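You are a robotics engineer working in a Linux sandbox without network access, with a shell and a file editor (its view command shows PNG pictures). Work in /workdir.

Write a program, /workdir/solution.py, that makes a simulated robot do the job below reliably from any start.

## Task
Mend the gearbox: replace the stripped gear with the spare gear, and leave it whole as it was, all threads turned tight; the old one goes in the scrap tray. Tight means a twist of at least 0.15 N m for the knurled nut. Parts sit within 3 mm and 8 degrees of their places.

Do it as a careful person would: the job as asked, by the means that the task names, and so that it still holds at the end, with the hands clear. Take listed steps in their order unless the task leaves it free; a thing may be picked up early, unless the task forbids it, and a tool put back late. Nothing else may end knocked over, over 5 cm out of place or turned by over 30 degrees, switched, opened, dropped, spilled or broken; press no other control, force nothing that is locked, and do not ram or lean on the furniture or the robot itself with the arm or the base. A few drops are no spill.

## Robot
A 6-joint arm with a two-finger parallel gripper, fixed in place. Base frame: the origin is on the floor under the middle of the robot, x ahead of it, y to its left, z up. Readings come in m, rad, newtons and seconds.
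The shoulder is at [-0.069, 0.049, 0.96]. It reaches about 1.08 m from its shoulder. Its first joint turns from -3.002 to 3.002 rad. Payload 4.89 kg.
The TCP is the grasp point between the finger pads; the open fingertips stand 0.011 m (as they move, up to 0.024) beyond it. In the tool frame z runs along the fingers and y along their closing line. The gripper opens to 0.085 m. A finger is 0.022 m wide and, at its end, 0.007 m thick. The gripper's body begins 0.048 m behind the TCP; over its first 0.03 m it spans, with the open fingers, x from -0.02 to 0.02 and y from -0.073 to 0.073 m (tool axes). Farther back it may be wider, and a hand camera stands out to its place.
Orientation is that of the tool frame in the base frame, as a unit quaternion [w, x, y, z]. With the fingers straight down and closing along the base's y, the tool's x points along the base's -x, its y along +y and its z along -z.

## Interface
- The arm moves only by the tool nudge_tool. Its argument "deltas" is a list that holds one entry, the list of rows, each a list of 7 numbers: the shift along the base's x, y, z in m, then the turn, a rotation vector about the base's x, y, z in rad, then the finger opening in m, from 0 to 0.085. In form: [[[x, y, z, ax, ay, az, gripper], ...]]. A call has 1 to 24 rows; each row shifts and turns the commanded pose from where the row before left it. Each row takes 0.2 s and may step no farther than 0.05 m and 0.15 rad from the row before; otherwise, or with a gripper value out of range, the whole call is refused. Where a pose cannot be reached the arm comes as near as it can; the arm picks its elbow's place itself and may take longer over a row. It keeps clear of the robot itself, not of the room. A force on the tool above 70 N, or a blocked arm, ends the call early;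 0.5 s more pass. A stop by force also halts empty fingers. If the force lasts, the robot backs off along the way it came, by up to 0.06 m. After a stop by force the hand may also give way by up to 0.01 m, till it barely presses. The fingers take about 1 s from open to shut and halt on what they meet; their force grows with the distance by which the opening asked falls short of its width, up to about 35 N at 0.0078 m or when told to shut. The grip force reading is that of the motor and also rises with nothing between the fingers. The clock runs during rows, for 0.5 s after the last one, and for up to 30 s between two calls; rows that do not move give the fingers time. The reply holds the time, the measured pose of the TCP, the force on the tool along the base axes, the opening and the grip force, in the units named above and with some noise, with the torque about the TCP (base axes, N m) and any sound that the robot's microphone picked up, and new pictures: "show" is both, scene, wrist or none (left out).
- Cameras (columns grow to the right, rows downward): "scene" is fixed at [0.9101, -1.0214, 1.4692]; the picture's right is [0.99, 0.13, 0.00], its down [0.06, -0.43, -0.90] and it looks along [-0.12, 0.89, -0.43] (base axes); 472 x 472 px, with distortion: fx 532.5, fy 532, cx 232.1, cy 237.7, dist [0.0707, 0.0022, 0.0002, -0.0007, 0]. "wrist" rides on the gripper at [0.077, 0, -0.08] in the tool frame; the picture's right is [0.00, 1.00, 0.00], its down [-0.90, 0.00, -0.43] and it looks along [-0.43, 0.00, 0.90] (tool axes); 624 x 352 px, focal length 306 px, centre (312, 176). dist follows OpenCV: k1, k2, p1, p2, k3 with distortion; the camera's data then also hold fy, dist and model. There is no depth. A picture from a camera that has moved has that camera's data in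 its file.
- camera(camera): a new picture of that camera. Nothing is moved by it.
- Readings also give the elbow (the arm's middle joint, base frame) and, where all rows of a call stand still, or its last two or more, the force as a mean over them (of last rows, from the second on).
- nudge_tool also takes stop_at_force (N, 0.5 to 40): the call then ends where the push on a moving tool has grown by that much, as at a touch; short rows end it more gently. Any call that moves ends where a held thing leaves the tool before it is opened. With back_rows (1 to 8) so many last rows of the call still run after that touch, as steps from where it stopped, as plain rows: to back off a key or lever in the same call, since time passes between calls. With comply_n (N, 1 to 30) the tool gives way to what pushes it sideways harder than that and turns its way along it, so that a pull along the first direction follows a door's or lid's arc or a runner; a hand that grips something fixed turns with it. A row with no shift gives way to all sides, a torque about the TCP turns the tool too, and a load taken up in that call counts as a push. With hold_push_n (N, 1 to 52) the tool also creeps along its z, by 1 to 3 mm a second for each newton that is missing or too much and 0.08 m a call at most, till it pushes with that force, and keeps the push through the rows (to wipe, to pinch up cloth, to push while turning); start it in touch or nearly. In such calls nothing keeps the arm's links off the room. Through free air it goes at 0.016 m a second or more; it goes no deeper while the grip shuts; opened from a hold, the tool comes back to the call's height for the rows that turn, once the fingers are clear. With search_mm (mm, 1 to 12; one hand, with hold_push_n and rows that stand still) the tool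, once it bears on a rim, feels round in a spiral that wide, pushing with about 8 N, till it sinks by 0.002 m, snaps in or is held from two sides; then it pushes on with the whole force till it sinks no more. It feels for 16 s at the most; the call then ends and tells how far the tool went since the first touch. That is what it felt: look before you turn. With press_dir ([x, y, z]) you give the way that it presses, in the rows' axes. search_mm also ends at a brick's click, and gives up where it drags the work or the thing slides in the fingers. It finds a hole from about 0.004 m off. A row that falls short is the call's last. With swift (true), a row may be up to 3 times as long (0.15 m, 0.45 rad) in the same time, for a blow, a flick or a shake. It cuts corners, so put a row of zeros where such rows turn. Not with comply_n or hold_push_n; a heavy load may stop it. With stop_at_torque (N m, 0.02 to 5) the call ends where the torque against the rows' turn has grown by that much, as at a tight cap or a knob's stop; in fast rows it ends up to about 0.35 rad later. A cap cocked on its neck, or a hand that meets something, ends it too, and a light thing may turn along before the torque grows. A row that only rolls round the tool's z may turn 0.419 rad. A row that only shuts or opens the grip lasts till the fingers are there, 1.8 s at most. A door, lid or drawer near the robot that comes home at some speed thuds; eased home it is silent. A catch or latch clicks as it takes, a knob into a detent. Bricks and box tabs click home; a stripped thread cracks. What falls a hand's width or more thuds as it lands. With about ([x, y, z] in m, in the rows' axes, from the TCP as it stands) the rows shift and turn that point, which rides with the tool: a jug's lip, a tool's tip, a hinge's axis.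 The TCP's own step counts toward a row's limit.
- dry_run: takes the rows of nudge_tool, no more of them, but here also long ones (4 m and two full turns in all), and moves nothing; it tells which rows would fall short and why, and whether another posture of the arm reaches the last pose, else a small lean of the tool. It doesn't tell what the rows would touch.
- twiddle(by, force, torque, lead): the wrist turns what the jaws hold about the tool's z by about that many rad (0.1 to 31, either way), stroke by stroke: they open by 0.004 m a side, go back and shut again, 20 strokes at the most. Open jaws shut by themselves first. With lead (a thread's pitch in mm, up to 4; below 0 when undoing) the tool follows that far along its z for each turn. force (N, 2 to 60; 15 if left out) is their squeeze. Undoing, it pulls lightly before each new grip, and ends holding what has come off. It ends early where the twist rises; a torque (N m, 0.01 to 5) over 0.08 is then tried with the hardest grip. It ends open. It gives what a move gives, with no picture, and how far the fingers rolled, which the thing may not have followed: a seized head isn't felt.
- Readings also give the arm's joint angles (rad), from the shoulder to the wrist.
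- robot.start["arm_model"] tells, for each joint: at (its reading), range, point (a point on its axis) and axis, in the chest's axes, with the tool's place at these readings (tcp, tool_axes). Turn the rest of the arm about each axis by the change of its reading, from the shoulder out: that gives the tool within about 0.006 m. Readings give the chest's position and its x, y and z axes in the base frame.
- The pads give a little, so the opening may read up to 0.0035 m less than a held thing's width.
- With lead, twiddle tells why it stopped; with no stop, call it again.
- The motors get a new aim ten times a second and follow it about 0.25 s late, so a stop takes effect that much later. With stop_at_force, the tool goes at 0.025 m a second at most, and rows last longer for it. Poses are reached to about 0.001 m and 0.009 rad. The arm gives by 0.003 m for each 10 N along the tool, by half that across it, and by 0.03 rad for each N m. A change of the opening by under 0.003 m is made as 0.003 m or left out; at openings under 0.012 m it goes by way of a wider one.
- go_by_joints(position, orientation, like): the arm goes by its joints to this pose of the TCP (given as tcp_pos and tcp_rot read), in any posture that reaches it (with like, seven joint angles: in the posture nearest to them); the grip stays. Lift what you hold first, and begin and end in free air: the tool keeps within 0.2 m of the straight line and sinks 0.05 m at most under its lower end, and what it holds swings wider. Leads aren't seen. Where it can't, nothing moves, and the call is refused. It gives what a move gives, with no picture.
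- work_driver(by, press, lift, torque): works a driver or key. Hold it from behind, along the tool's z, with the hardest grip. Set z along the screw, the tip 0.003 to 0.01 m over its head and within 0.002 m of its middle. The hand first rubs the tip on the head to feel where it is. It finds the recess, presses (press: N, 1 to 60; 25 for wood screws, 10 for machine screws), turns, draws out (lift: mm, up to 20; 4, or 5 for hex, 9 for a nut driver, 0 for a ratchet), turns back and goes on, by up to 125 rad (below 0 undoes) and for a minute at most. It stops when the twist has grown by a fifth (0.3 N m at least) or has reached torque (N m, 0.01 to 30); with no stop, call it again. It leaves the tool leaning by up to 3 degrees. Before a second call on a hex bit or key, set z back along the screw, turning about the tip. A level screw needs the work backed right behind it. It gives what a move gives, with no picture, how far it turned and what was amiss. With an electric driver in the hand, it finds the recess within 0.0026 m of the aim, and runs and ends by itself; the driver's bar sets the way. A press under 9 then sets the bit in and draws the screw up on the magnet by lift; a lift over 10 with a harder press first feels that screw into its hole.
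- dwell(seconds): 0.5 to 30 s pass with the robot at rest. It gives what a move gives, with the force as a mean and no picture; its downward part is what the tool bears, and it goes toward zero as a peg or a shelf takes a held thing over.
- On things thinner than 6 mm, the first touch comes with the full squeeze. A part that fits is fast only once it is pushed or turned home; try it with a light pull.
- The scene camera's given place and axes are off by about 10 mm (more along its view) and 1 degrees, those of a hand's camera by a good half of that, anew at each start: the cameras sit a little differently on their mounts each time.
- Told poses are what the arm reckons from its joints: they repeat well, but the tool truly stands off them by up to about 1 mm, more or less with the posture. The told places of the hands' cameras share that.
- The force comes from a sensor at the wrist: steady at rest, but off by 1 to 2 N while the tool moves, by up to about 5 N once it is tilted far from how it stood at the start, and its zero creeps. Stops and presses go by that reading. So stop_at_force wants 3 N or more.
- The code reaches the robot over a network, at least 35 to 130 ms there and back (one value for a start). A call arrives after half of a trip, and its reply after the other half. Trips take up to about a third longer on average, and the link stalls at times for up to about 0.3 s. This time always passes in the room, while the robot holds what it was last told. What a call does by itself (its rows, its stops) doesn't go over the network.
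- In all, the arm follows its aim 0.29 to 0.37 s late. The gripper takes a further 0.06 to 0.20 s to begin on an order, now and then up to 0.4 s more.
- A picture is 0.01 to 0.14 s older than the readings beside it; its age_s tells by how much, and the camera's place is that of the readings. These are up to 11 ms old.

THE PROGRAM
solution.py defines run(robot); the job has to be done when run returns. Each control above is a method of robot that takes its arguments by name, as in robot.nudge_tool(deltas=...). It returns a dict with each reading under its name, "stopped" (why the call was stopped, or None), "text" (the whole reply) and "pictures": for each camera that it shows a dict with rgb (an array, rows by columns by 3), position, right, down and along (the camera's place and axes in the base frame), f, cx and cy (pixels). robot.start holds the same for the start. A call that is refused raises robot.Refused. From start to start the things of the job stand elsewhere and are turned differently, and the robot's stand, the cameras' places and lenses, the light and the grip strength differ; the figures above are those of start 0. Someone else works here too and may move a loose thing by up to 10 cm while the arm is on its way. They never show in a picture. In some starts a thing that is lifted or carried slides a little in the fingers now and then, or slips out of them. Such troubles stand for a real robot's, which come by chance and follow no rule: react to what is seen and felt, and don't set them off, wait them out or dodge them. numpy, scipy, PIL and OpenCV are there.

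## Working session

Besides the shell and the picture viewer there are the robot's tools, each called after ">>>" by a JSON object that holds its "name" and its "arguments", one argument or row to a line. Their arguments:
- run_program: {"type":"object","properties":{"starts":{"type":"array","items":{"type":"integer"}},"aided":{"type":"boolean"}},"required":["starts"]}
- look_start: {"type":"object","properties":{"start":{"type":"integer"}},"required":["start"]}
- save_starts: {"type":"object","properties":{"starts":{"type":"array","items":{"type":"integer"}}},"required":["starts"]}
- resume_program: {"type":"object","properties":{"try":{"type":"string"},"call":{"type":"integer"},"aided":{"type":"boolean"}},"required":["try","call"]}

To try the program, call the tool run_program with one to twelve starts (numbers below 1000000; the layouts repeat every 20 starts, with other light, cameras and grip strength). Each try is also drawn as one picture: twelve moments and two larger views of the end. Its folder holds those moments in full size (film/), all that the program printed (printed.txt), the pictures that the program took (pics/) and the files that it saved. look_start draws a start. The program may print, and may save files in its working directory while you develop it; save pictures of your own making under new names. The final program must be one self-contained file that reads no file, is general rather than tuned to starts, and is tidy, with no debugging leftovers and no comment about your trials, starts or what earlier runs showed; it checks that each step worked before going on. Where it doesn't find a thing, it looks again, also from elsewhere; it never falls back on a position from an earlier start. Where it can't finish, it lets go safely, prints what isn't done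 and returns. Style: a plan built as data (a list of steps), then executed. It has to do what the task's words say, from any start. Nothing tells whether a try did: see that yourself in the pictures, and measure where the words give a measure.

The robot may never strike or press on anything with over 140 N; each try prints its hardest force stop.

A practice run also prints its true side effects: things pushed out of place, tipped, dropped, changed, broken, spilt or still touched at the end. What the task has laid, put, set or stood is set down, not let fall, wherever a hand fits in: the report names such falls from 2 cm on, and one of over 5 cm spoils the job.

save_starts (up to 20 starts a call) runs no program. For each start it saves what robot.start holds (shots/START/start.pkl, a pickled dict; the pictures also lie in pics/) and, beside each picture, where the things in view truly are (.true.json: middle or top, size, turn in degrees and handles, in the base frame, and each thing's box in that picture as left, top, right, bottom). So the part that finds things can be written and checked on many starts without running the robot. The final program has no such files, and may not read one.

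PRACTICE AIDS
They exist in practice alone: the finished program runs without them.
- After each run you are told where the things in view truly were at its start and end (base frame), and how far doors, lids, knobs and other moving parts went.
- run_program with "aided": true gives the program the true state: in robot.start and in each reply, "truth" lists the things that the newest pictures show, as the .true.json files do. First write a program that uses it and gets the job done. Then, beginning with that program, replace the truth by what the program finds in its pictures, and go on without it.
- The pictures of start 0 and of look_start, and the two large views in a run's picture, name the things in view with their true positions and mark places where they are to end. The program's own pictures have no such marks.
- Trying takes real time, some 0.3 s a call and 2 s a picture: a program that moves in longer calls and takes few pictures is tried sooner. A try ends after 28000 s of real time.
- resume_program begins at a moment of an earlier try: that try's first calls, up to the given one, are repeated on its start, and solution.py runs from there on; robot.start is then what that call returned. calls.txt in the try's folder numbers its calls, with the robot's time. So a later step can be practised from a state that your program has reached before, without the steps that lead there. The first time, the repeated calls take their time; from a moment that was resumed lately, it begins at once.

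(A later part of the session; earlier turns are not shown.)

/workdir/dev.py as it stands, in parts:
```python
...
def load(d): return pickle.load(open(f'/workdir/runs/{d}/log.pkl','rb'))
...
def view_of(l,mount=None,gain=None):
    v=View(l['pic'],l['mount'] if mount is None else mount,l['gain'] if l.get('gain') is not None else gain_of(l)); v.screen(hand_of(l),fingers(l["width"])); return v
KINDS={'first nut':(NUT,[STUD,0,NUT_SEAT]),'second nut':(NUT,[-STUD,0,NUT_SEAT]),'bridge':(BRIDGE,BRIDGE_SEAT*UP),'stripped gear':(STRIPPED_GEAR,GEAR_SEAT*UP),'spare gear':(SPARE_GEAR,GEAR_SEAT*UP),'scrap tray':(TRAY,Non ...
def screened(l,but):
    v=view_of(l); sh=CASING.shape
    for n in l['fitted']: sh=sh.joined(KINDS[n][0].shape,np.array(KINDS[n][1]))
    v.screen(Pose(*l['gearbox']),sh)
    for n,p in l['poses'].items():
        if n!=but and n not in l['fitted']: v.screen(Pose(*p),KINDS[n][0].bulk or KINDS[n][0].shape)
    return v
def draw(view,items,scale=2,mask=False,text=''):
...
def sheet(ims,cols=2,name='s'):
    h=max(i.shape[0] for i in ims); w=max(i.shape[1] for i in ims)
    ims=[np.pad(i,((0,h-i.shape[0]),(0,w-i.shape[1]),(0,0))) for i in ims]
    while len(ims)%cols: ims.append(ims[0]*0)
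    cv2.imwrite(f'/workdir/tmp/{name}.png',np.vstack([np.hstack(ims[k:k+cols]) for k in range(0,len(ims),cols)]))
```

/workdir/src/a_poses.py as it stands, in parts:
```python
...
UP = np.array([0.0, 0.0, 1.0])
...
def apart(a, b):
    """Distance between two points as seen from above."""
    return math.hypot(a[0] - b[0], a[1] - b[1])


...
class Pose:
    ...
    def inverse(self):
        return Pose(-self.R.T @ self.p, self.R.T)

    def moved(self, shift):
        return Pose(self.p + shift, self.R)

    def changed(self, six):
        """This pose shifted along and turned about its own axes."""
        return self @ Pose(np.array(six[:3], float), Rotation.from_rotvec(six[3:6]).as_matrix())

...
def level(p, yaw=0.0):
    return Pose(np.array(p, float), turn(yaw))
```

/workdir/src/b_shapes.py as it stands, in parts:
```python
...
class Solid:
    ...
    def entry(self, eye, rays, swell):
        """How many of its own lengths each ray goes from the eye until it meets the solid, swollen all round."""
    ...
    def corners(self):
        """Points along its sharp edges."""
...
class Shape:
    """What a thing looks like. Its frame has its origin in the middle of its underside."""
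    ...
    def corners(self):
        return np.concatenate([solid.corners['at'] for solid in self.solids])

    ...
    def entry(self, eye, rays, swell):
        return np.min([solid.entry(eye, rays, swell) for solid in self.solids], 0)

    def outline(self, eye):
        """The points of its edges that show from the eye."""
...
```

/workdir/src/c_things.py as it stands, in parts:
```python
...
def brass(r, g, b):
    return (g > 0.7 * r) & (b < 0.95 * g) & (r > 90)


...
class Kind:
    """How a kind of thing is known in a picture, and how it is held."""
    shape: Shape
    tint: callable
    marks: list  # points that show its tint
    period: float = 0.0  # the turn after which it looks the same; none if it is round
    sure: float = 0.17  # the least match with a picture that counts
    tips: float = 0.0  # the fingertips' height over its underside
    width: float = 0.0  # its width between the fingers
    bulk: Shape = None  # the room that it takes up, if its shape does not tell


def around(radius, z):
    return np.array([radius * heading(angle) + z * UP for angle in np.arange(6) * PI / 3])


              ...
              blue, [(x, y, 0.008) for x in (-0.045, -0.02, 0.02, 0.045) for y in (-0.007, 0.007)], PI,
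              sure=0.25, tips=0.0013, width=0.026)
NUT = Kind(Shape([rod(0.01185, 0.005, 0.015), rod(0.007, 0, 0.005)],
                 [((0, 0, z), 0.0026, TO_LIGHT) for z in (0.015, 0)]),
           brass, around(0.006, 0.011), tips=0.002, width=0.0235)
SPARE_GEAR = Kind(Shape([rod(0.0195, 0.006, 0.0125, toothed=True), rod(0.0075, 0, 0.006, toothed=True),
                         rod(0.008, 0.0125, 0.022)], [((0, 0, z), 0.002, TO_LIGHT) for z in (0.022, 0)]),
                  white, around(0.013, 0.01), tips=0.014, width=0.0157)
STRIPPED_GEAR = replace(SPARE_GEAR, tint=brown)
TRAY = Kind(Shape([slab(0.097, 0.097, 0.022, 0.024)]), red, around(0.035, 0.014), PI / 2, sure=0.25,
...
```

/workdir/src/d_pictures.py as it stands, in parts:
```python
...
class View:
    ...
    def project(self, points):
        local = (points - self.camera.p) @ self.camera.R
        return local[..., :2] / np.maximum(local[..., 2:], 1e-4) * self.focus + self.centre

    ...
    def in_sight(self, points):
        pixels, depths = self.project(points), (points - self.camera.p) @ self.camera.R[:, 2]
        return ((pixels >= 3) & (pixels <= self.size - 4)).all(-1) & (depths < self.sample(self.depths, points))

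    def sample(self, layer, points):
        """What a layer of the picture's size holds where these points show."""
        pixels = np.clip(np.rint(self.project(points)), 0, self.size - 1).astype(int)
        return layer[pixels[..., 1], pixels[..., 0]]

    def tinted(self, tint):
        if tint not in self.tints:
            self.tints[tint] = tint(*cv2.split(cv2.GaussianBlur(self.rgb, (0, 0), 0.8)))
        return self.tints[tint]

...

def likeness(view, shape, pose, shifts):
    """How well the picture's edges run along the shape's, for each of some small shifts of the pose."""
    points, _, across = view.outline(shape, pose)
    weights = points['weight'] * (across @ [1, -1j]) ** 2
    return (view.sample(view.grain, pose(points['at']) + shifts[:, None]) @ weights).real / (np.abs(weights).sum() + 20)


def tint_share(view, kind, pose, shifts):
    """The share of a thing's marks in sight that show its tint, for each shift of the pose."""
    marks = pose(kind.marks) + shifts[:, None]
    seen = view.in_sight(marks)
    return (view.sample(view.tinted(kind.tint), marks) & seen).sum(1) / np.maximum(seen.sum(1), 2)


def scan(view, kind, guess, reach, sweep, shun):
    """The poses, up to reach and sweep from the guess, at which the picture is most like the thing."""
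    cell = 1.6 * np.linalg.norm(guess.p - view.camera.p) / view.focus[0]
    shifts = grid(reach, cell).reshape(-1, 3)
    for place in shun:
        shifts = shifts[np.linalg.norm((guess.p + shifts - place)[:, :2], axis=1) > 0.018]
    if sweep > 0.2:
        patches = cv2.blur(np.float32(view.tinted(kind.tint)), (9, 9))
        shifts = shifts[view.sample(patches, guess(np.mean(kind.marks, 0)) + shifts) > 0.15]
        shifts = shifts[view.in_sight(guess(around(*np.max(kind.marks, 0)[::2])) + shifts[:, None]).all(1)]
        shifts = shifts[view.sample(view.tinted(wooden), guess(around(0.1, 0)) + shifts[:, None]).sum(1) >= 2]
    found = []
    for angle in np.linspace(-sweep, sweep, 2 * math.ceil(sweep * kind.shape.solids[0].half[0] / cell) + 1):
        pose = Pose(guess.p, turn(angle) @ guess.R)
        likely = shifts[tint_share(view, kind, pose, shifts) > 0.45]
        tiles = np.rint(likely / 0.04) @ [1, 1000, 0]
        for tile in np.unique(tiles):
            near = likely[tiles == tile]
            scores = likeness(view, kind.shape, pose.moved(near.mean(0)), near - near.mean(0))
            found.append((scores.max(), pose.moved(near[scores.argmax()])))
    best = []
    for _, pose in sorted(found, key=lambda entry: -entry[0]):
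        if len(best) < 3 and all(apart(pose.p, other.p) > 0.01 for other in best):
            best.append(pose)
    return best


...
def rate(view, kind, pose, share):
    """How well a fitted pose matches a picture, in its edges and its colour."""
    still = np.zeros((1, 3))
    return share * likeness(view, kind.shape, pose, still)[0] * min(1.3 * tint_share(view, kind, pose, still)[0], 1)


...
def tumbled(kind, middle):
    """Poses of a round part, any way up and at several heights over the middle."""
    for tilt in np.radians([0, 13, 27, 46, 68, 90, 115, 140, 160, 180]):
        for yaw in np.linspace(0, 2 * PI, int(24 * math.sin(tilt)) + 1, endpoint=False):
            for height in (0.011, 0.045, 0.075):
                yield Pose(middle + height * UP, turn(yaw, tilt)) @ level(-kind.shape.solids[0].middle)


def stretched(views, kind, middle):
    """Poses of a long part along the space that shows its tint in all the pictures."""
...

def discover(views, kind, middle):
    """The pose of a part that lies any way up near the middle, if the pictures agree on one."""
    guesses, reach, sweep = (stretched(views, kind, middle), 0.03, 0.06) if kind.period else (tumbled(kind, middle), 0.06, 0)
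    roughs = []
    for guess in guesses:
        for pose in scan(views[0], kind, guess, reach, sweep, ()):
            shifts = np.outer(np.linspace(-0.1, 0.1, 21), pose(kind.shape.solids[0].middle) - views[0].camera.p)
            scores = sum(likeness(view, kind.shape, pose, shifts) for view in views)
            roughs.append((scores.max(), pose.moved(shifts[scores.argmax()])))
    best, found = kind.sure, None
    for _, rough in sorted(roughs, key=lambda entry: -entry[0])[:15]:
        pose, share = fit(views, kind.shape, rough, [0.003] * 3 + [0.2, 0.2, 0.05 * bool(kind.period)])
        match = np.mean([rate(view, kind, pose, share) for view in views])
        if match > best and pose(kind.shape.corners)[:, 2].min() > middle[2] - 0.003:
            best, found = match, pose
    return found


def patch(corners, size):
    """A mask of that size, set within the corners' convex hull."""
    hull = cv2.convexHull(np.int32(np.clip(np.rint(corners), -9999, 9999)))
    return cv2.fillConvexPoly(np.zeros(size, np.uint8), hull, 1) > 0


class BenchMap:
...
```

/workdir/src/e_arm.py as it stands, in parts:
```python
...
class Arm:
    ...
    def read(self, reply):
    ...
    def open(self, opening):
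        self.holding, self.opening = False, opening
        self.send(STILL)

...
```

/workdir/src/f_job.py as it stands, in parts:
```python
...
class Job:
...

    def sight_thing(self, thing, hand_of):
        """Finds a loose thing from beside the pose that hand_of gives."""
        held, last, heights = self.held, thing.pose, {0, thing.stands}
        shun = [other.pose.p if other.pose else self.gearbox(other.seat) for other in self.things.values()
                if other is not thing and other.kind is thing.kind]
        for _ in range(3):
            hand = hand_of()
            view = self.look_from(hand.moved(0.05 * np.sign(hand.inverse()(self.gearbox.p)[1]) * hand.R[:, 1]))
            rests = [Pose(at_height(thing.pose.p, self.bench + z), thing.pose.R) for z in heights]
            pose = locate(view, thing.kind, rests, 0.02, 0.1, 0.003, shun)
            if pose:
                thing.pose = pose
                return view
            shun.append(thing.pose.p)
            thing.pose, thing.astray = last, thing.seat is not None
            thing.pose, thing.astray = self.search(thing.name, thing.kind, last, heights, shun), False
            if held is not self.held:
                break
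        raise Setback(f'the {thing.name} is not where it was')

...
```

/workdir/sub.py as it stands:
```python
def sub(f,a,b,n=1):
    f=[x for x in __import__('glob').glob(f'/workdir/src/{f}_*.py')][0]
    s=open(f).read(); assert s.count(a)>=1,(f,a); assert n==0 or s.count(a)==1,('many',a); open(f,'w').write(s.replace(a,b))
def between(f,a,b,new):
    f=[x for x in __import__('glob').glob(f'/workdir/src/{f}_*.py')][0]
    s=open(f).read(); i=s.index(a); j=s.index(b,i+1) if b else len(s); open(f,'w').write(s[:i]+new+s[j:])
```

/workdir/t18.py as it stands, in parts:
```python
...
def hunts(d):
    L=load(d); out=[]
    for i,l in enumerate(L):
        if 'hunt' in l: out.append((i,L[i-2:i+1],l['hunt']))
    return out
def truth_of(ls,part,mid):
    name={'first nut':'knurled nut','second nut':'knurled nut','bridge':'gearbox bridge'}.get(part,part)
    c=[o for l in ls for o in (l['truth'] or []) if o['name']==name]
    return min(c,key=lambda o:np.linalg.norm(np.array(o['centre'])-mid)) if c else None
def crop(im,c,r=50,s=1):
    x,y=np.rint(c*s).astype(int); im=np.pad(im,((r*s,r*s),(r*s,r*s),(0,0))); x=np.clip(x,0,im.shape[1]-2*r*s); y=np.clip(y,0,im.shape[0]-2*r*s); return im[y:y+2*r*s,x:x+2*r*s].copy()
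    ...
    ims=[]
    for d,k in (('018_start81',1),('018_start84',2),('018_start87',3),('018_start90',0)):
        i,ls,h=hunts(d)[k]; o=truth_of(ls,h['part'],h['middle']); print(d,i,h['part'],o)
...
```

View /workdir/tmp/s.png

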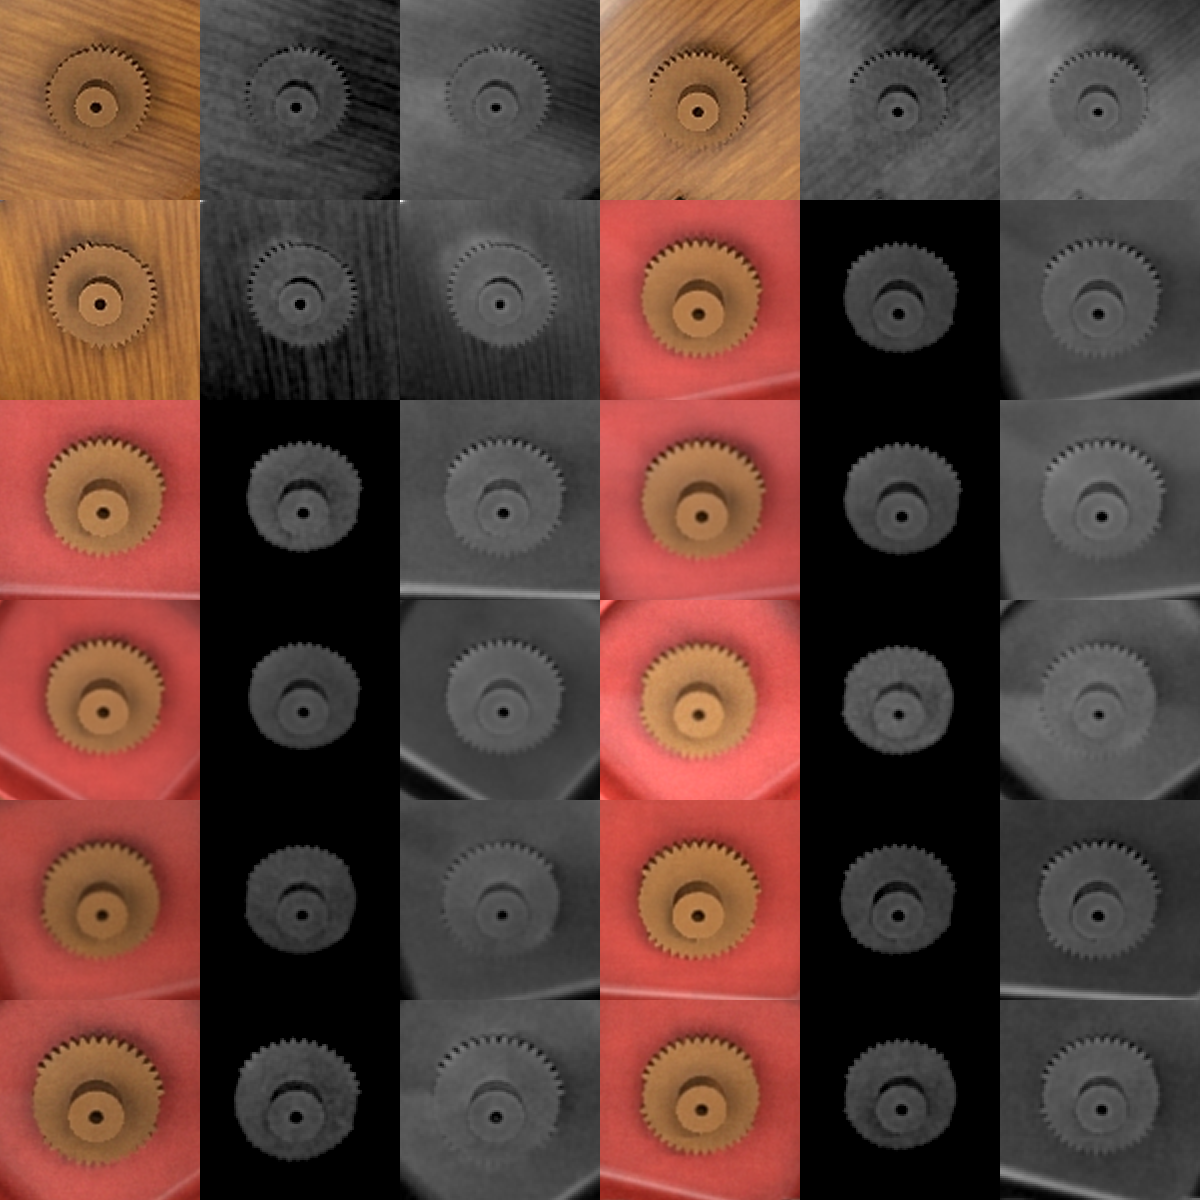

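```bash
cd /workdir && cat > t19.py <<'EOF'
from t18 import *
import t18
def half(l):
    l=dict(l); p=dict(l['pic']); p['rgb']=cv2.resize(np.asarray(p['rgb']),None,fx=0.5,fy=0.5,interpolation=cv2.INTER_AREA); p['rgb']=cv2.GaussianBlur(p['rgb'],(0,0),0.5)
    for k in ('f','fy','cx','cy'):
        if k in p: p[k]=p[k]/2
    l['pic']=p; return l
def golden(r,g,b): return (g>0.72*r)&(g-b>0.3*r)|(g>0.9*r)&(g-b>0.15*r)|(b<0.33*g)&(r>g)
def paint(v):
    m=cv2.morphologyEx(np.uint8(v.tinted(golden)),cv2.MORPH_CLOSE,np.ones((3,3))); m=cv2.GaussianBlur(np.float32(m),(0,0),0.9)[:,:,None]*0.7
    v.rgb=np.float32(v.rgb*(1-m)+m*[255,255,0]); v.tints={}
_rate=t18.rate; R=[]
def rate(*a):
    m=_rate(*a); R.append(m); return m
t18.rate=rate
ims=[]; mode=sys.argv[1]
cases=[('018_start81',1),('018_start84',2),('018_start90',0),('018_start81',0),('018_start84',0),('018_start81',2),('018_start81',6)]
for d,k in cases:
    i,ls,h=hunts(d)[k]; o=truth_of(ls,h['part'],h['middle']); kind=KINDS[h['part']][0]
    if 'h' in mode: ls=[half(l) for l in ls]
    views=[screened(l,h['part']) for l in ls]; R.clear(); t=time.time()
    if 'p' in mode:
        kind=replace(kind,tint=golden)
        for v in views: paint(v)
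    p=discover(views,replace(kind,sure=0.02),h['middle'])
    top=np.sort(np.reshape(R,(-1,3)).mean(1))[::-1]
    print(mode,d,k,h['part'],o and (o['centre'],o['tilt']),'->',p and (p(kind.shape.corners).mean(0)*1000,round(math.degrees(p.tilt))),top[:5],round(time.time()-t),flush=True)
    if p:
        for v in views: ims.append(crop(draw(v,[(kind.shape,p)],3),v.project(p(kind.shape.solids[0].middle)),33,3))
sheet(ims,6,'s'+sys.argv[1])
EOF
(timeout 500 python t19.py p > tmp/a.txt 2>&1 &) ; timeout 200 python t19.py h; timeout 200 python t19.py hp;  sleep 20; cat tmp/a.txt
```

```text
h 018_start81 1 first nut ([0.75, 0.368, 0.762], 90) -> (array([751.63, 368.45, 757.62]), 176) [0.17 0.16 0.15 0.14 0.14] 18
h 018_start84 2 second nut ([0.635, 0.561, 0.762], 90) -> (array([633.27, 562.96, 758.22]), 176) [0.15 0.15 0.15 0.14 0.13] 20
h 018_start90 0 first nut ([0.697, 0.398, 0.762], 90) -> (array([699.44, 396.57, 756.31]), 172) [0.15 0.14 0.14 0.13 0.13] 24
h 018_start81 0 first nut ([0.709, 0.519, 0.757], 180) -> (array([709.67, 519.42, 758.34]), 179) [0.47 0.47 0.47 0.47 0.47] 24
h 018_start84 0 first nut ([0.768, 0.329, 0.757], 0) -> (array([769.72, 330.6 , 758.18]), 16) [0.54 0.54 0.54 0.54 0.54] 20
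h 018_start81 2 first nut ([0.75, 0.368, 0.762], 90) -> (array([821.44, 482.43, 776.53]), 121) [0.26 0.19 0.14 0.14 0.13] 9
h 018_start81 6 first nut ([0.75, 0.368, 0.762], 90) -> None [0.16 0.14 0.1  0.04 0.04] 9
hp 018_start81 1 first nut ([0.75, 0.368, 0.762], 90) -> (array([748.8 , 370.87, 762.29]), 132) [0.2  0.2  0.19 0.19 0.19] 2
hp 018_start84 2 second nut ([0.635, 0.561, 0.762], 90) -> (array([631.87, 561.94, 760.65]), 160) [0.21 0.21 0.21 0.21 0.21] 2
hp 018_start90 0 first nut ([0.697, 0.398, 0.762], 90) -> (array([698.58, 399.77, 762.59]), 168) [0.21 0.21 0.21 0.21 0.21] 3
hp 018_start81 0 first nut ([0.709, 0.519, 0.757], 180) -> None [0.55 0.54 0.54 0.53 0.53] 3
hp 018_start84 0 first nut ([0.768, 0.329, 0.757], 0) -> (array([769.61, 329.36, 759.2 ]), 16) [0.54 0.53 0.53 0.52 0.52] 3
hp 018_start81 2 first nut ([0.75, 0.368, 0.762], 90) -> (array([748.74, 388.5 , 807.05]), 122) [0.02 0.02 0.02 0.02 0.02] 1
hp 018_start81 6 first nut ([0.75, 0.368, 0.762], 90) -> None [ 0.02 -0.01 -0.01] 1
p 018_start81 1 first nut ([0.75, 0.368, 0.762], 90) -> (array([751.43, 365.83, 756.12]), 2) [0.17 0.17 0.16 0.16 0.14] 12
p 018_start84 2 second nut ([0.635, 0.561, 0.762], 90) -> (array([631.25, 562.81, 765.79]), 167) [0.12 0.12 0.11 0.11 0.11] 10
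p 018_start90 0 first nut ([0.697, 0.398, 0.762], 90) -> (array([698.7 , 399.09, 761.15]), 92) [0.22 0.17 0.17 0.16 0.16] 14
p 018_start81 0 first nut ([0.709, 0.519, 0.757], 180) -> None [0.42 0.42 0.41 0.4  0.38] 15
p 018_start84 0 first nut ([0.768, 0.329, 0.757], 0) -> (array([769.07, 329.6 , 758.63]), 10) [0.42 0.41 0.41 0.41 0.41] 14
p 018_start81 2 first nut ([0.75, 0.368, 0.762], 90) -> (array([853.53, 500.52, 841.31]), 45) [0.05 0.04 0.04 0.03 0.03] 6
p 018_start81 6 first nut ([0.75, 0.368, 0.762], 90) -> (array([814.49, 597.57, 833.25]), 136) [0.08 0.07 0.06 0.05 0.05] 10
```

```bash
cd /workdir && cat > t22.py <<'EOF'
from t18 import *
import t18
def golden(r,g,b): return (g>0.72*r)&(g-b>0.3*r)|(g>0.9*r)&(g-b>0.15*r)|(b<0.33*g)&(r>g)
def contrast(view, kind, pose, shifts):
    eye = pose.inverse()(view.camera.p)
    points = kind.shape.outline(eye)
    points = points[~points['bore']]
    sight = points['at'] - eye
    out = np.cross(sight, points['along'])
    out *= (M * np.sign((out * (points['face'] + points['side'])).sum(1)) / (np.linalg.norm(out, axis=1)+1e-9))[:, None]
    rim = np.isinf(kind.shape.entry(eye, sight + out, 0)) & view.in_sight(pose(points['at']))
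    inner, outer = (view.sample(view.tinted(kind.tint), pose(points['at'] + way * out)[rim] + shifts[:, None]) for way in (-1, 1))
    return (inner & ~outer).sum(1) / (rim.sum() + 5)
M=0.0013
def total(views,kind,pose,shifts):
    return np.mean([W*likeness(v,kind.shape,pose,shifts)+contrast(v,kind,pose,shifts) for v in views],0)
CUBE=np.array(list(product((-2,-1,0,1,2),repeat=3)),float)
def climb(views,kind,pose):
    mid=kind.shape.solids[0].middle
    for step in (1,1,0.5,0.5,0.25):
        c=[]
        for axis in (np.zeros(3),*np.eye(3)[:2],*-np.eye(3)[:2]):
            p=(pose@level(mid)).changed([0,0,0,*axis*0.2*step])@level(-mid); s=total(views,kind,p,CUBE*0.001*step); c.append((s.max(),p.moved(CUBE[s.argmax()]*0.001*step)))
        score,pose=max(c,key=lambda e:e[0])
    return score,pose
def discover2(views,kind,middle):
    t18.likeness=lambda v,sh,pose,shifts: total([v],kind,pose,shifts)
    roughs=[]
    for guess in tumbled(kind,middle):
        for pose in scan(views[0],kind,guess,0.06,0,()):
            shifts = np.outer(np.linspace(-0.1, 0.1, 21), pose(kind.shape.solids[0].middle) - views[0].camera.p)
            scores=total(views,kind,pose,shifts); roughs.append((scores.max(), pose.moved(shifts[scores.argmax()])))
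    return sorted((climb(views,kind,p) for _,p in sorted(roughs,key=lambda e:-e[0])[:15]),key=lambda e:-e[0])
ims=[]; W=float(sys.argv[1])
cases=[('018_start81',1),('018_start84',2),('018_start90',0),('018_start81',0),('018_start84',0),('018_start84',1),('018_start87',0),('018_start81',2),('018_start81',6),('018_start84',9)]
for d,k in cases:
    i,ls,h=hunts(d)[k]; o=truth_of(ls,h['part'],h['middle']); kind=replace(KINDS[h['part']][0],tint=golden)
    views=[screened(l,h['part']) for l in ls]; t=time.time()
    res=discover2(views,kind,h['middle'])
    if not res: print('none'); continue
    p=res[0][1]
    print(d,k,o and (o['centre'],o['tilt']),'->',p([0,0,0.0075])*1000,' '.join(f'{s:.2f}@{math.degrees(q.tilt):.0f}' for s,q in res),round(time.time()-t),flush=True)
    for v in views: ims.append(crop(draw(v,[(kind.shape,p)],3),v.project(p(kind.shape.solids[0].middle)),33,3))
sheet(ims,6,'s'+sys.argv[1])
EOF
(timeout 500 python t22.py 1 > tmp/a.txt 2>&1 &) ; timeout 500 python t22.py 0.4;  sleep 5; cat tmp/a.txt
```

```text
018_start81 1 ([0.75, 0.368, 0.762], 90) -> [750.33 369.06 756.79] 0.72@90 0.71@90 0.59@7 0.57@177 0.55@66 0.55@65 0.54@52 0.53@51 0.53@155 0.52@140 0.52@126 0.51@51 0.51@138 0.50@115 0.48@160 20
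018_start84 2 ([0.635, 0.561, 0.762], 90) -> [633.08 561.01 761.56] 0.53@84 0.50@90 0.50@90 0.50@84 0.48@84 0.47@90 0.45@134 0.44@128 0.44@75 0.44@140 0.44@25 0.44@96 0.43@68 0.42@117 0.38@52 19
018_start90 0 ([0.697, 0.398, 0.762], 90) -> [698.45 398.59 760.15] 0.74@92 0.73@90 0.72@90 0.72@90 0.55@68 0.54@61 0.53@24 0.53@68 0.52@39 0.51@166 0.50@149 0.50@148 0.50@90 0.49@151 0.47@93 23
018_start81 0 ([0.709, 0.519, 0.757], 180) -> [709.31 519.31 754.78] 1.13@2 1.13@1 1.13@2 1.13@1 1.12@1 1.12@1 1.12@6 1.12@180 1.11@3 1.11@177 1.11@16 1.10@180 1.09@176 1.08@27 1.05@149 25
018_start84 0 ([0.768, 0.329, 0.757], 0) -> [768.27 329.15 763.23] 0.95@19 0.94@23 0.94@19 0.93@24 0.93@23 0.93@22 0.93@18 0.92@27 0.90@26 0.90@22 0.89@27 0.88@155 0.88@159 0.88@149 0.87@147 24
018_start84 1 ([0.655, 0.5, 0.757], 180) -> [654.9  500.54 755.35] 1.03@11 1.03@12 1.03@17 1.03@14 1.02@6 1.02@174 1.02@10 1.02@12 1.01@170 0.98@35 0.98@39 0.98@13 0.98@13 0.98@10 0.97@35 25
018_start87 0 ([0.597, 0.411, 0.757], 0) -> [597.84 409.39 756.8 ] 1.10@3 1.09@1 1.09@2 1.09@1 1.09@0 1.09@5 1.09@2 1.08@1 1.08@3 1.08@3 1.02@24 0.99@177 0.99@177 0.98@30 0.93@134 29
018_start81 2 ([0.75, 0.368, 0.762], 90) -> [884.29 513.93 805.96] 0.30@48 0.30@47 0.30@49 0.29@50 0.28@52 0.27@112 0.26@51 0.26@135 0.25@52 0.24@44 0.24@33 0.24@120 0.23@46 0.21@159 0.20@84 11
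018_start81 6 ([0.75, 0.368, 0.762], 90) -> [825.28 611.84 809.63] 0.24@51 0.22@57 0.21@126 0.21@126 0.20@40 0.20@68 0.20@90 0.20@66 0.18@55 0.18@61 0.18@140 0.18@57 0.17@114 0.16@90 0.15@46 11
018_start84 9 ([0.755, 0.31, 0.757], 0) -> [815.61 529.01 760.82] 0.53@36 0.53@128 0.53@41 0.53@35 0.52@67 0.52@134 0.51@50 0.51@101 0.51@48 0.49@160 0.48@167 0.47@157 0.47@24 0.46@28 0.45@24 30
018_start81 1 ([0.75, 0.368, 0.762], 90) -> [750.12 368.65 759.26] 0.86@87 0.84@87 0.66@7 0.66@177 0.64@10 0.62@132 0.61@128 0.61@63 0.61@157 0.59@160 0.59@62 0.59@146 0.57@140 0.57@119 0.57@163 20
018_start84 2 ([0.635, 0.561, 0.762], 90) -> [633.09 560.5  762.68] 0.63@87 0.60@91 0.59@90 0.56@7 0.54@93 0.53@90 0.51@140 0.51@18 0.51@25 0.51@171 0.50@140 0.50@46 0.50@91 0.50@145 0.49@21 20
018_start90 0 ([0.697, 0.398, 0.762], 90) -> [698.19 398.56 761.08] 0.88@90 0.87@90 0.63@151 0.61@24 0.61@28 0.60@57 0.60@35 0.59@68 0.59@39 0.59@146 0.59@156 0.58@154 0.57@55 0.57@151 0.55@68 23
018_start81 0 ([0.709, 0.519, 0.757], 180) -> [709.62 519.4  753.92] 1.49@1 1.49@2 1.48@2 1.48@2 1.48@1 1.48@1 1.48@2 1.48@1 1.48@4 1.47@1 1.47@6 1.47@1 1.47@3 1.47@3 1.43@177 25
018_start84 0 ([0.768, 0.329, 0.757], 0) -> [768.49 329.61 759.34] 1.30@7 1.29@9 1.29@5 1.28@11 1.28@6 1.28@9 1.27@8 1.27@22 1.27@13 1.26@13 1.26@13 1.26@24 1.25@19 1.25@27 1.10@162 24
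018_start84 1 ([0.655, 0.5, 0.757], 180) -> [654.38 500.99 759.29] 1.33@176 1.33@177 1.30@12 1.30@7 1.30@11 1.30@7 1.30@7 1.30@11 1.29@8 1.29@17 1.29@6 1.29@14 1.28@7 1.25@11 1.21@35 26
018_start87 0 ([0.597, 0.411, 0.757], 0) -> [598.08 409.67 757.24] 1.45@2 1.45@3 1.44@3 1.44@6 1.44@2 1.44@0 1.44@1 1.44@4 1.44@4 1.43@3 1.43@2 1.43@1 1.42@5 1.21@177 1.20@177 28
018_start81 2 ([0.75, 0.368, 0.762], 90) -> [869.36 512.17 828.17] 0.38@129 0.38@50 0.37@131 0.36@47 0.36@54 0.36@49 0.36@51 0.35@132 0.34@116 0.34@109 0.33@48 0.33@51 0.32@51 0.28@126 0.26@147 12
018_start81 6 ([0.75, 0.368, 0.762], 90) -> [780.87 609.49 830.23] 0.35@57 0.33@51 0.32@58 0.32@58 0.32@51 0.31@57 0.30@53 0.30@129 0.30@57 0.29@132 0.29@55 0.29@110 0.28@128 0.28@134 0.24@106 13
018_start84 9 ([0.755, 0.31, 0.757], 0) -> [809.19 530.2  762.42] 0.70@104 0.65@38 0.65@33 0.65@35 0.65@32 0.63@128 0.62@56 0.62@21 0.61@21 0.61@39 0.61@71 0.60@61 0.60@163 0.59@168 0.56@157 27
```

```bash
cd /workdir && python - <<'EOF'
from sub import *
sub('c',"""    return (g > 0.7 * r) & (b < 0.95 * g) & (r > 90)""",
"""    gleam, shade = (g > 0.9 * r) & (b < 0.95 * g) & (r > 200), (b < 0.33 * g) & (g < r)
    return (g > 0.72 * r) & (g - b > 0.3 * r) | gleam | shade""")
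between('d','def likeness(','def tint_share(','''def likeness(view, kind, pose, shifts):
    """How well the picture's edges run along the thing's, for each of some small shifts of the pose."""
    points, _, across = view.outline(kind.shape, pose)
    weights = points['weight'] * (across @ [1, -1j]) ** 2
    return (view.sample(view.grain, pose(points['at']) + shifts[:, None]) @ weights).real / (np.abs(weights).sum() + 20)


def resemblance(view, kind, pose, shifts):
    """The likeness, and on top of it the share of the thing's silhouette along which its tint ends."""
    eye = pose.inverse()(view.camera.p)
    points, *_ = view.outline(kind.shape, pose)
    out = np.cross(points['at'] - eye, points['along'])
    out *= (0.0013 * np.sign((out * (points['face'] + points['side'])).sum(1)) / np.linalg.norm(out, axis=1))[:, None]
    rim = np.isinf(kind.shape.entry(eye, points['at'] + out - eye, 0))
    inner, outer = (view.sample(view.tinted(kind.tint), pose(points['at'] + way * out)[rim] + shifts[:, None])
                    for way in (-1, 1))
    return likeness(view, kind, pose, shifts) + (inner & ~outer).sum(1) / (rim.sum() + 10)


''')
sub('d',"def scan(view, kind, guess, reach, sweep, shun):","def scan(view, kind, guess, reach, sweep, shun=(), judge=likeness):")
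sub('d',"scores = likeness(view, kind.shape, pose.moved(near.mean(0)), near - near.mean(0))","scores = judge(view, kind, pose.moved(near.mean(0)), near - near.mean(0))")
sub('d',"likeness(view, kind.shape, pose, still)","likeness(view, kind, pose, still)")
between('d','def discover(','def patch(','''def discover(views, kind, middle):
    """The pose of a part that lies any way up near the middle, a point on the bench, if the pictures agree on one."""
    def best_shifted(pose, shifts):
        over = pose(kind.shape.corners)[:, 2].min() + shifts[:, 2] - middle[2]
        unrest = 30 * np.maximum(np.minimum(over, 0.003), -over)
        scores = np.mean([resemblance(view, kind, pose, shifts) for view in views], 0) - unrest
        return scores.max(), pose.moved(shifts[scores.argmax()])

    def ranked(entries):
        return sorted(entries, key=lambda entry: -entry[0])

    core, found = kind.shape.solids[0], []
    cube = 0.001 * np.array(list(product(range(-2, 3), repeat=3)))
    nudges = np.vstack([0 * UP, np.eye(3), -np.eye(3)]) * 0.0024 / core.half[[1, 0, 0]]
    for guess in stretched(views, kind, middle) if kind.period else tumbled(kind, middle):
        for pose in scan(views[0], kind, guess, 0.03 if kind.period else 0.06, 0, judge=resemblance):
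            found.append(best_shifted(pose, np.outer(np.linspace(-0.1, 0.1, 41), pose(core.middle) - views[0].camera.p)))
    for count, step in ((20, 1), (15, 1), (10, 1), (10, 0.5), (5, 0.5), (3, 0.25)):
        found = [ranked(best_shifted(pose.changed([*core.middle, *nudge]) @ level(-core.middle), step * cube)
                        for nudge in step * nudges)[0] for _, pose in ranked(found)[:count]]
    return next((pose for score, pose in ranked(found) if score > kind.plain), None)


''')
sub('c',"""    tips: float = 0.0  # the fingertips'""","""    plain: float = 0.5  # the same for one that has fallen
    overlook: float = 0.17  # the hand's height for finding one that has fallen
    tips: float = 0.0  # the fingertips'""")
sub('c',"sure=0.25, tips=0.0013","sure=0.25, overlook=0.22, tips=0.0013")
sub('c',"STRIPPED_GEAR = replace(SPARE_GEAR, tint=brown)","STRIPPED_GEAR = replace(SPARE_GEAR, tint=brown, plain=0.3, overlook=0.3)")
EOF
cat > t23.py <<'EOF'
# tint share of nuts at their true poses, old against new tint
exec(open('dev.py').read())
def old(r,g,b): return (g > 0.7 * r) & (b < 0.95 * g) & (r > 90)
out=[]
for d in sorted(glob.glob('runs/01[5678]*')):
    for i,l in enumerate(load(d[5:])):
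        if not any(k in l['tag'] for k in ('pick_up','remove','seated','sight_thing','lift')) or l['gain'] is None: continue
        v=None
        for o in l['truth'] or []:
            if o['name']=='knurled nut' and o['tilt']==0 and apart(o['centre'],l['pos'])<0.08:
                v=v or view_of(l); p=level(np.array(o['centre'])-0.0075*UP)
                if v.in_sight(p(NUT.marks)).sum()<5: continue
                a,b=(tint_share(v,k,p,np.zeros((1,3)))[0] for k in (replace(NUT,tint=old,marks=around(0.007,0.015)),NUT)); out.append((a,b))
                if b<0.7 and a>b: print(d[5:],i,l['tag'],a,b,np.median(v.sample(v.rgb,p(NUT.marks)),0))
out=np.array(out); print(len(out),out.mean(0),(out<0.7).sum(0))
EOF
cat > t24.py <<'EOF'
from t18 import *
import t18
src=open('src/d_pictures.py').read(); src=src[src.index('def discover('):src.index('def patch(')]
exec(src.replace("return next(","return ranked(found)\n    return next("),t18.__dict__)
def half(l):
    l=dict(l); p=dict(l['pic']); p['rgb']=cv2.resize(np.asarray(p['rgb']),None,fx=0.625,fy=0.625,interpolation=cv2.INTER_AREA); p['rgb']=cv2.GaussianBlur(p['rgb'],(0,0),0.5)
    for k in ('f','fy','cx','cy'):
        if k in p: p[k]=p[k]*0.625
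    l['pic']=p; return l
ims=[]
for a in sys.argv[2:]:
    d,k=a.split(':'); k=int(k)
    i,ls,h=hunts(d)[k]; o=truth_of(ls,h['part'],h['middle']); kind=KINDS[h['part']][0]
    if h['part']=='stripped gear' and d<'019':
        ls=[half(l) for l in ls]; kind=replace(kind,shape=Shape([replace(s,toothed=False) for s in kind.shape.solids],kind.shape.bores))
    views=[screened(l,h['part']) for l in ls]; t=time.time()
    res=t18.discover(views,kind,h['middle'])
    if not res: print(a,'none'); continue
    p=res[0][1]
    print(a,h['part'],o and (o['centre'],o['tilt']),'->',p(kind.shape.corners.max(0)*UP/2)*1000,' '.join(f'{s:.2f}@{math.degrees(q.tilt):.0f}' for s,q in res),round(time.time()-t),flush=True)
    for v in views: ims.append(crop(draw(v,[(kind.shape,p)],2),v.project(p(kind.shape.solids[0].middle)),50,2))
sheet(ims,6,sys.argv[1])
EOF
(timeout 560 python t24.py sa 018_start81:{1,0,2,6} 018_start84:{2,0,1,9} 018_start90:0 > tmp/a.txt 2>&1 &) ; timeout 200 python t23.py; timeout 350 python t24.py sb 018_start87:{0,1,2,3,4,9};  cat tmp/a.txt
```

```text
016_start51 31 pick_up<take<fit_part 0.16666666666666666 0.0 [236.68 241.8  245.59]
016_start51 44 lift<pick_up<take<screw_on 0.16666666666666666 0.0 [11.95 25.86 49.83]
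017_start74 38 lift<pick_up<take<screw_on 0.8333333333333334 0.5 [107.    75.8   25.08]
238 [0.97 0.97] [11 10]
018_start87:0 second nut ([0.597, 0.411, 0.757], 0) -> [597.97 409.68 757.19] 1.38@1 1.37@1 1.37@4 33
018_start87:1 bridge ([0.708, 0.421, 0.754], 0) -> [709.35 419.24 753.92] 1.56@3 1.56@0 1.55@4 10
018_start87:2 stripped gear ([0.607, 0.478, 0.761], 0) -> [608.58 476.68 761.19] 0.42@174 0.42@174 0.41@177 113
018_start87:3 spare gear ([0.773, 0.259, 0.761], 180) -> [774.97 258.83 761.71] 0.68@170 0.67@168 0.67@167 69
018_start87:4 spare gear ([0.773, 0.259, 0.761], 180) -> [972.02 345.55 767.4 ] 0.72@115 0.71@120 0.63@72 23
018_start87:9 spare gear ([0.773, 0.259, 0.761], 180) -> [968.41 346.43 768.32] 0.66@109 0.60@109 0.57@86 19
018_start81:1 first nut ([0.75, 0.368, 0.762], 90) -> [750.26 368.66 762.35] 0.86@87 0.84@87 0.84@87 23
018_start81:0 first nut ([0.709, 0.519, 0.757], 180) -> [709.51 519.32 756.85] 1.34@1 1.34@1 1.33@177 31
018_start81:2 first nut ([0.75, 0.368, 0.762], 90) -> [879.83 504.59 818.  ] 0.32@50 0.27@131 0.26@47 16
018_start81:6 first nut ([0.75, 0.368, 0.762], 90) -> [780.35 609.31 830.68] 0.25@57 0.25@56 0.23@53 17
018_start84:2 second nut ([0.635, 0.561, 0.762], 90) -> [634.71 563.12 761.94] 0.60@90 0.60@84 0.60@90 22
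018_start84:0 first nut ([0.768, 0.329, 0.757], 0) -> [768.81 329.15 758.37] 1.28@10 1.28@11 1.27@12 32
018_start84:1 second nut ([0.655, 0.5, 0.757], 180) -> [654.65 501.18 758.3 ] 1.27@175 1.26@176 1.26@175 32
018_start84:9 second nut ([0.755, 0.31, 0.757], 0) -> [813.53 531.29 758.94] 0.64@17 0.63@22 0.62@34 43
018_start90:0 first nut ([0.697, 0.398, 0.762], 90) -> [698.07 398.55 761.31] 0.86@89 0.85@87 0.81@90 32
```

```bash
cd /workdir && python - <<'EOF'
from sub import *
sub('d',"""        over = pose(kind.shape.corners)[:, 2].min() + shifts[:, 2] - middle[2]
        unrest = 30 * np.maximum(np.minimum(over, 0.003), -over)
        scores = np.mean([resemblance(view, kind, pose, shifts) for view in views], 0) - unrest
        return scores.max(), pose.moved(shifts[scores.argmax()])
""","""        scores = np.mean([resemblance(view, kind, pose, shifts) for view in views], 0)
        pose = pose.moved(shifts[scores.argmax()])
        over = pose(kind.shape.corners)[:, 2].min() - middle[2]
        return scores.max() - 50 * max(min(over, 0.004) - 0.0015, -over - 0.0015, 0), pose
""")
sub('d',"""    out *= (0.0013 * np.sign((out * (points['face'] + points['side'])).sum(1)) / np.linalg.norm(out, axis=1))[:, None]
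""","""    out *= (np.sign((out * (points['face'] + points['side'])).sum(1)) / np.linalg.norm(out, axis=1))[:, None]
    out *= 0.11 * kind.shape.solids[0].half[1]
""")
EOF
(timeout 560 python t24.py sa 018_start81:{1,0} 018_start84:{2,0,1,9} 018_start90:0 > tmp/a.txt 2>&1 &) ; timeout 350 python t24.py sb 018_start87:{0,1,3,4,9}; sleep 45;  cat tmp/a.txt; python -c "
import cv2,numpy as np
cv2.imwrite('tmp/s.png',np.vstack([cv2.imread('tmp/sa.png'),cv2.imread('tmp/sb.png')]))"
```

```text
018_start87:0 second nut ([0.597, 0.411, 0.757], 0) -> [597.96 409.8  757.69] 1.39@3 1.38@1 1.38@2 34
018_start87:1 bridge ([0.708, 0.421, 0.754], 0) -> [709.3  419.4  753.25] 1.58@3 1.57@3 1.56@1 10
018_start87:3 spare gear ([0.773, 0.259, 0.761], 180) -> [774.28 259.47 762.76] 0.83@171 0.82@171 0.82@166 70
018_start87:4 spare gear ([0.773, 0.259, 0.761], 180) -> [972.16 345.49 766.88] 0.80@115 0.79@64 0.77@114 56
018_start87:9 spare gear ([0.773, 0.259, 0.761], 180) -> [971.96 344.57 767.07] 0.71@108 0.69@126 0.68@94 50
018_start81:1 first nut ([0.75, 0.368, 0.762], 90) -> [750.06 368.65 760.7 ] 0.87@88 0.76@88 0.64@7 25
018_start81:0 first nut ([0.709, 0.519, 0.757], 180) -> [709.48 519.5  755.6 ] 1.36@0 1.35@180 1.33@1 29
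018_start84:2 second nut ([0.635, 0.561, 0.762], 90) -> [633.61 560.51 762.19] 0.62@90 0.61@90 0.60@90 26
018_start84:0 first nut ([0.768, 0.329, 0.757], 0) -> [768.52 329.12 759.63] 1.30@10 1.28@12 1.28@10 32
018_start84:1 second nut ([0.655, 0.5, 0.757], 180) -> [654.46 501.03 759.3 ] 1.28@177 1.27@175 1.27@177 37
018_start84:9 second nut ([0.755, 0.31, 0.757], 0) -> [814.37 531.51 758.26] 0.64@22 0.63@163 0.63@34 38
018_start90:0 first nut ([0.697, 0.398, 0.762], 90) -> [698.13 398.55 760.78] 0.87@88 0.85@87 0.85@90 27
```

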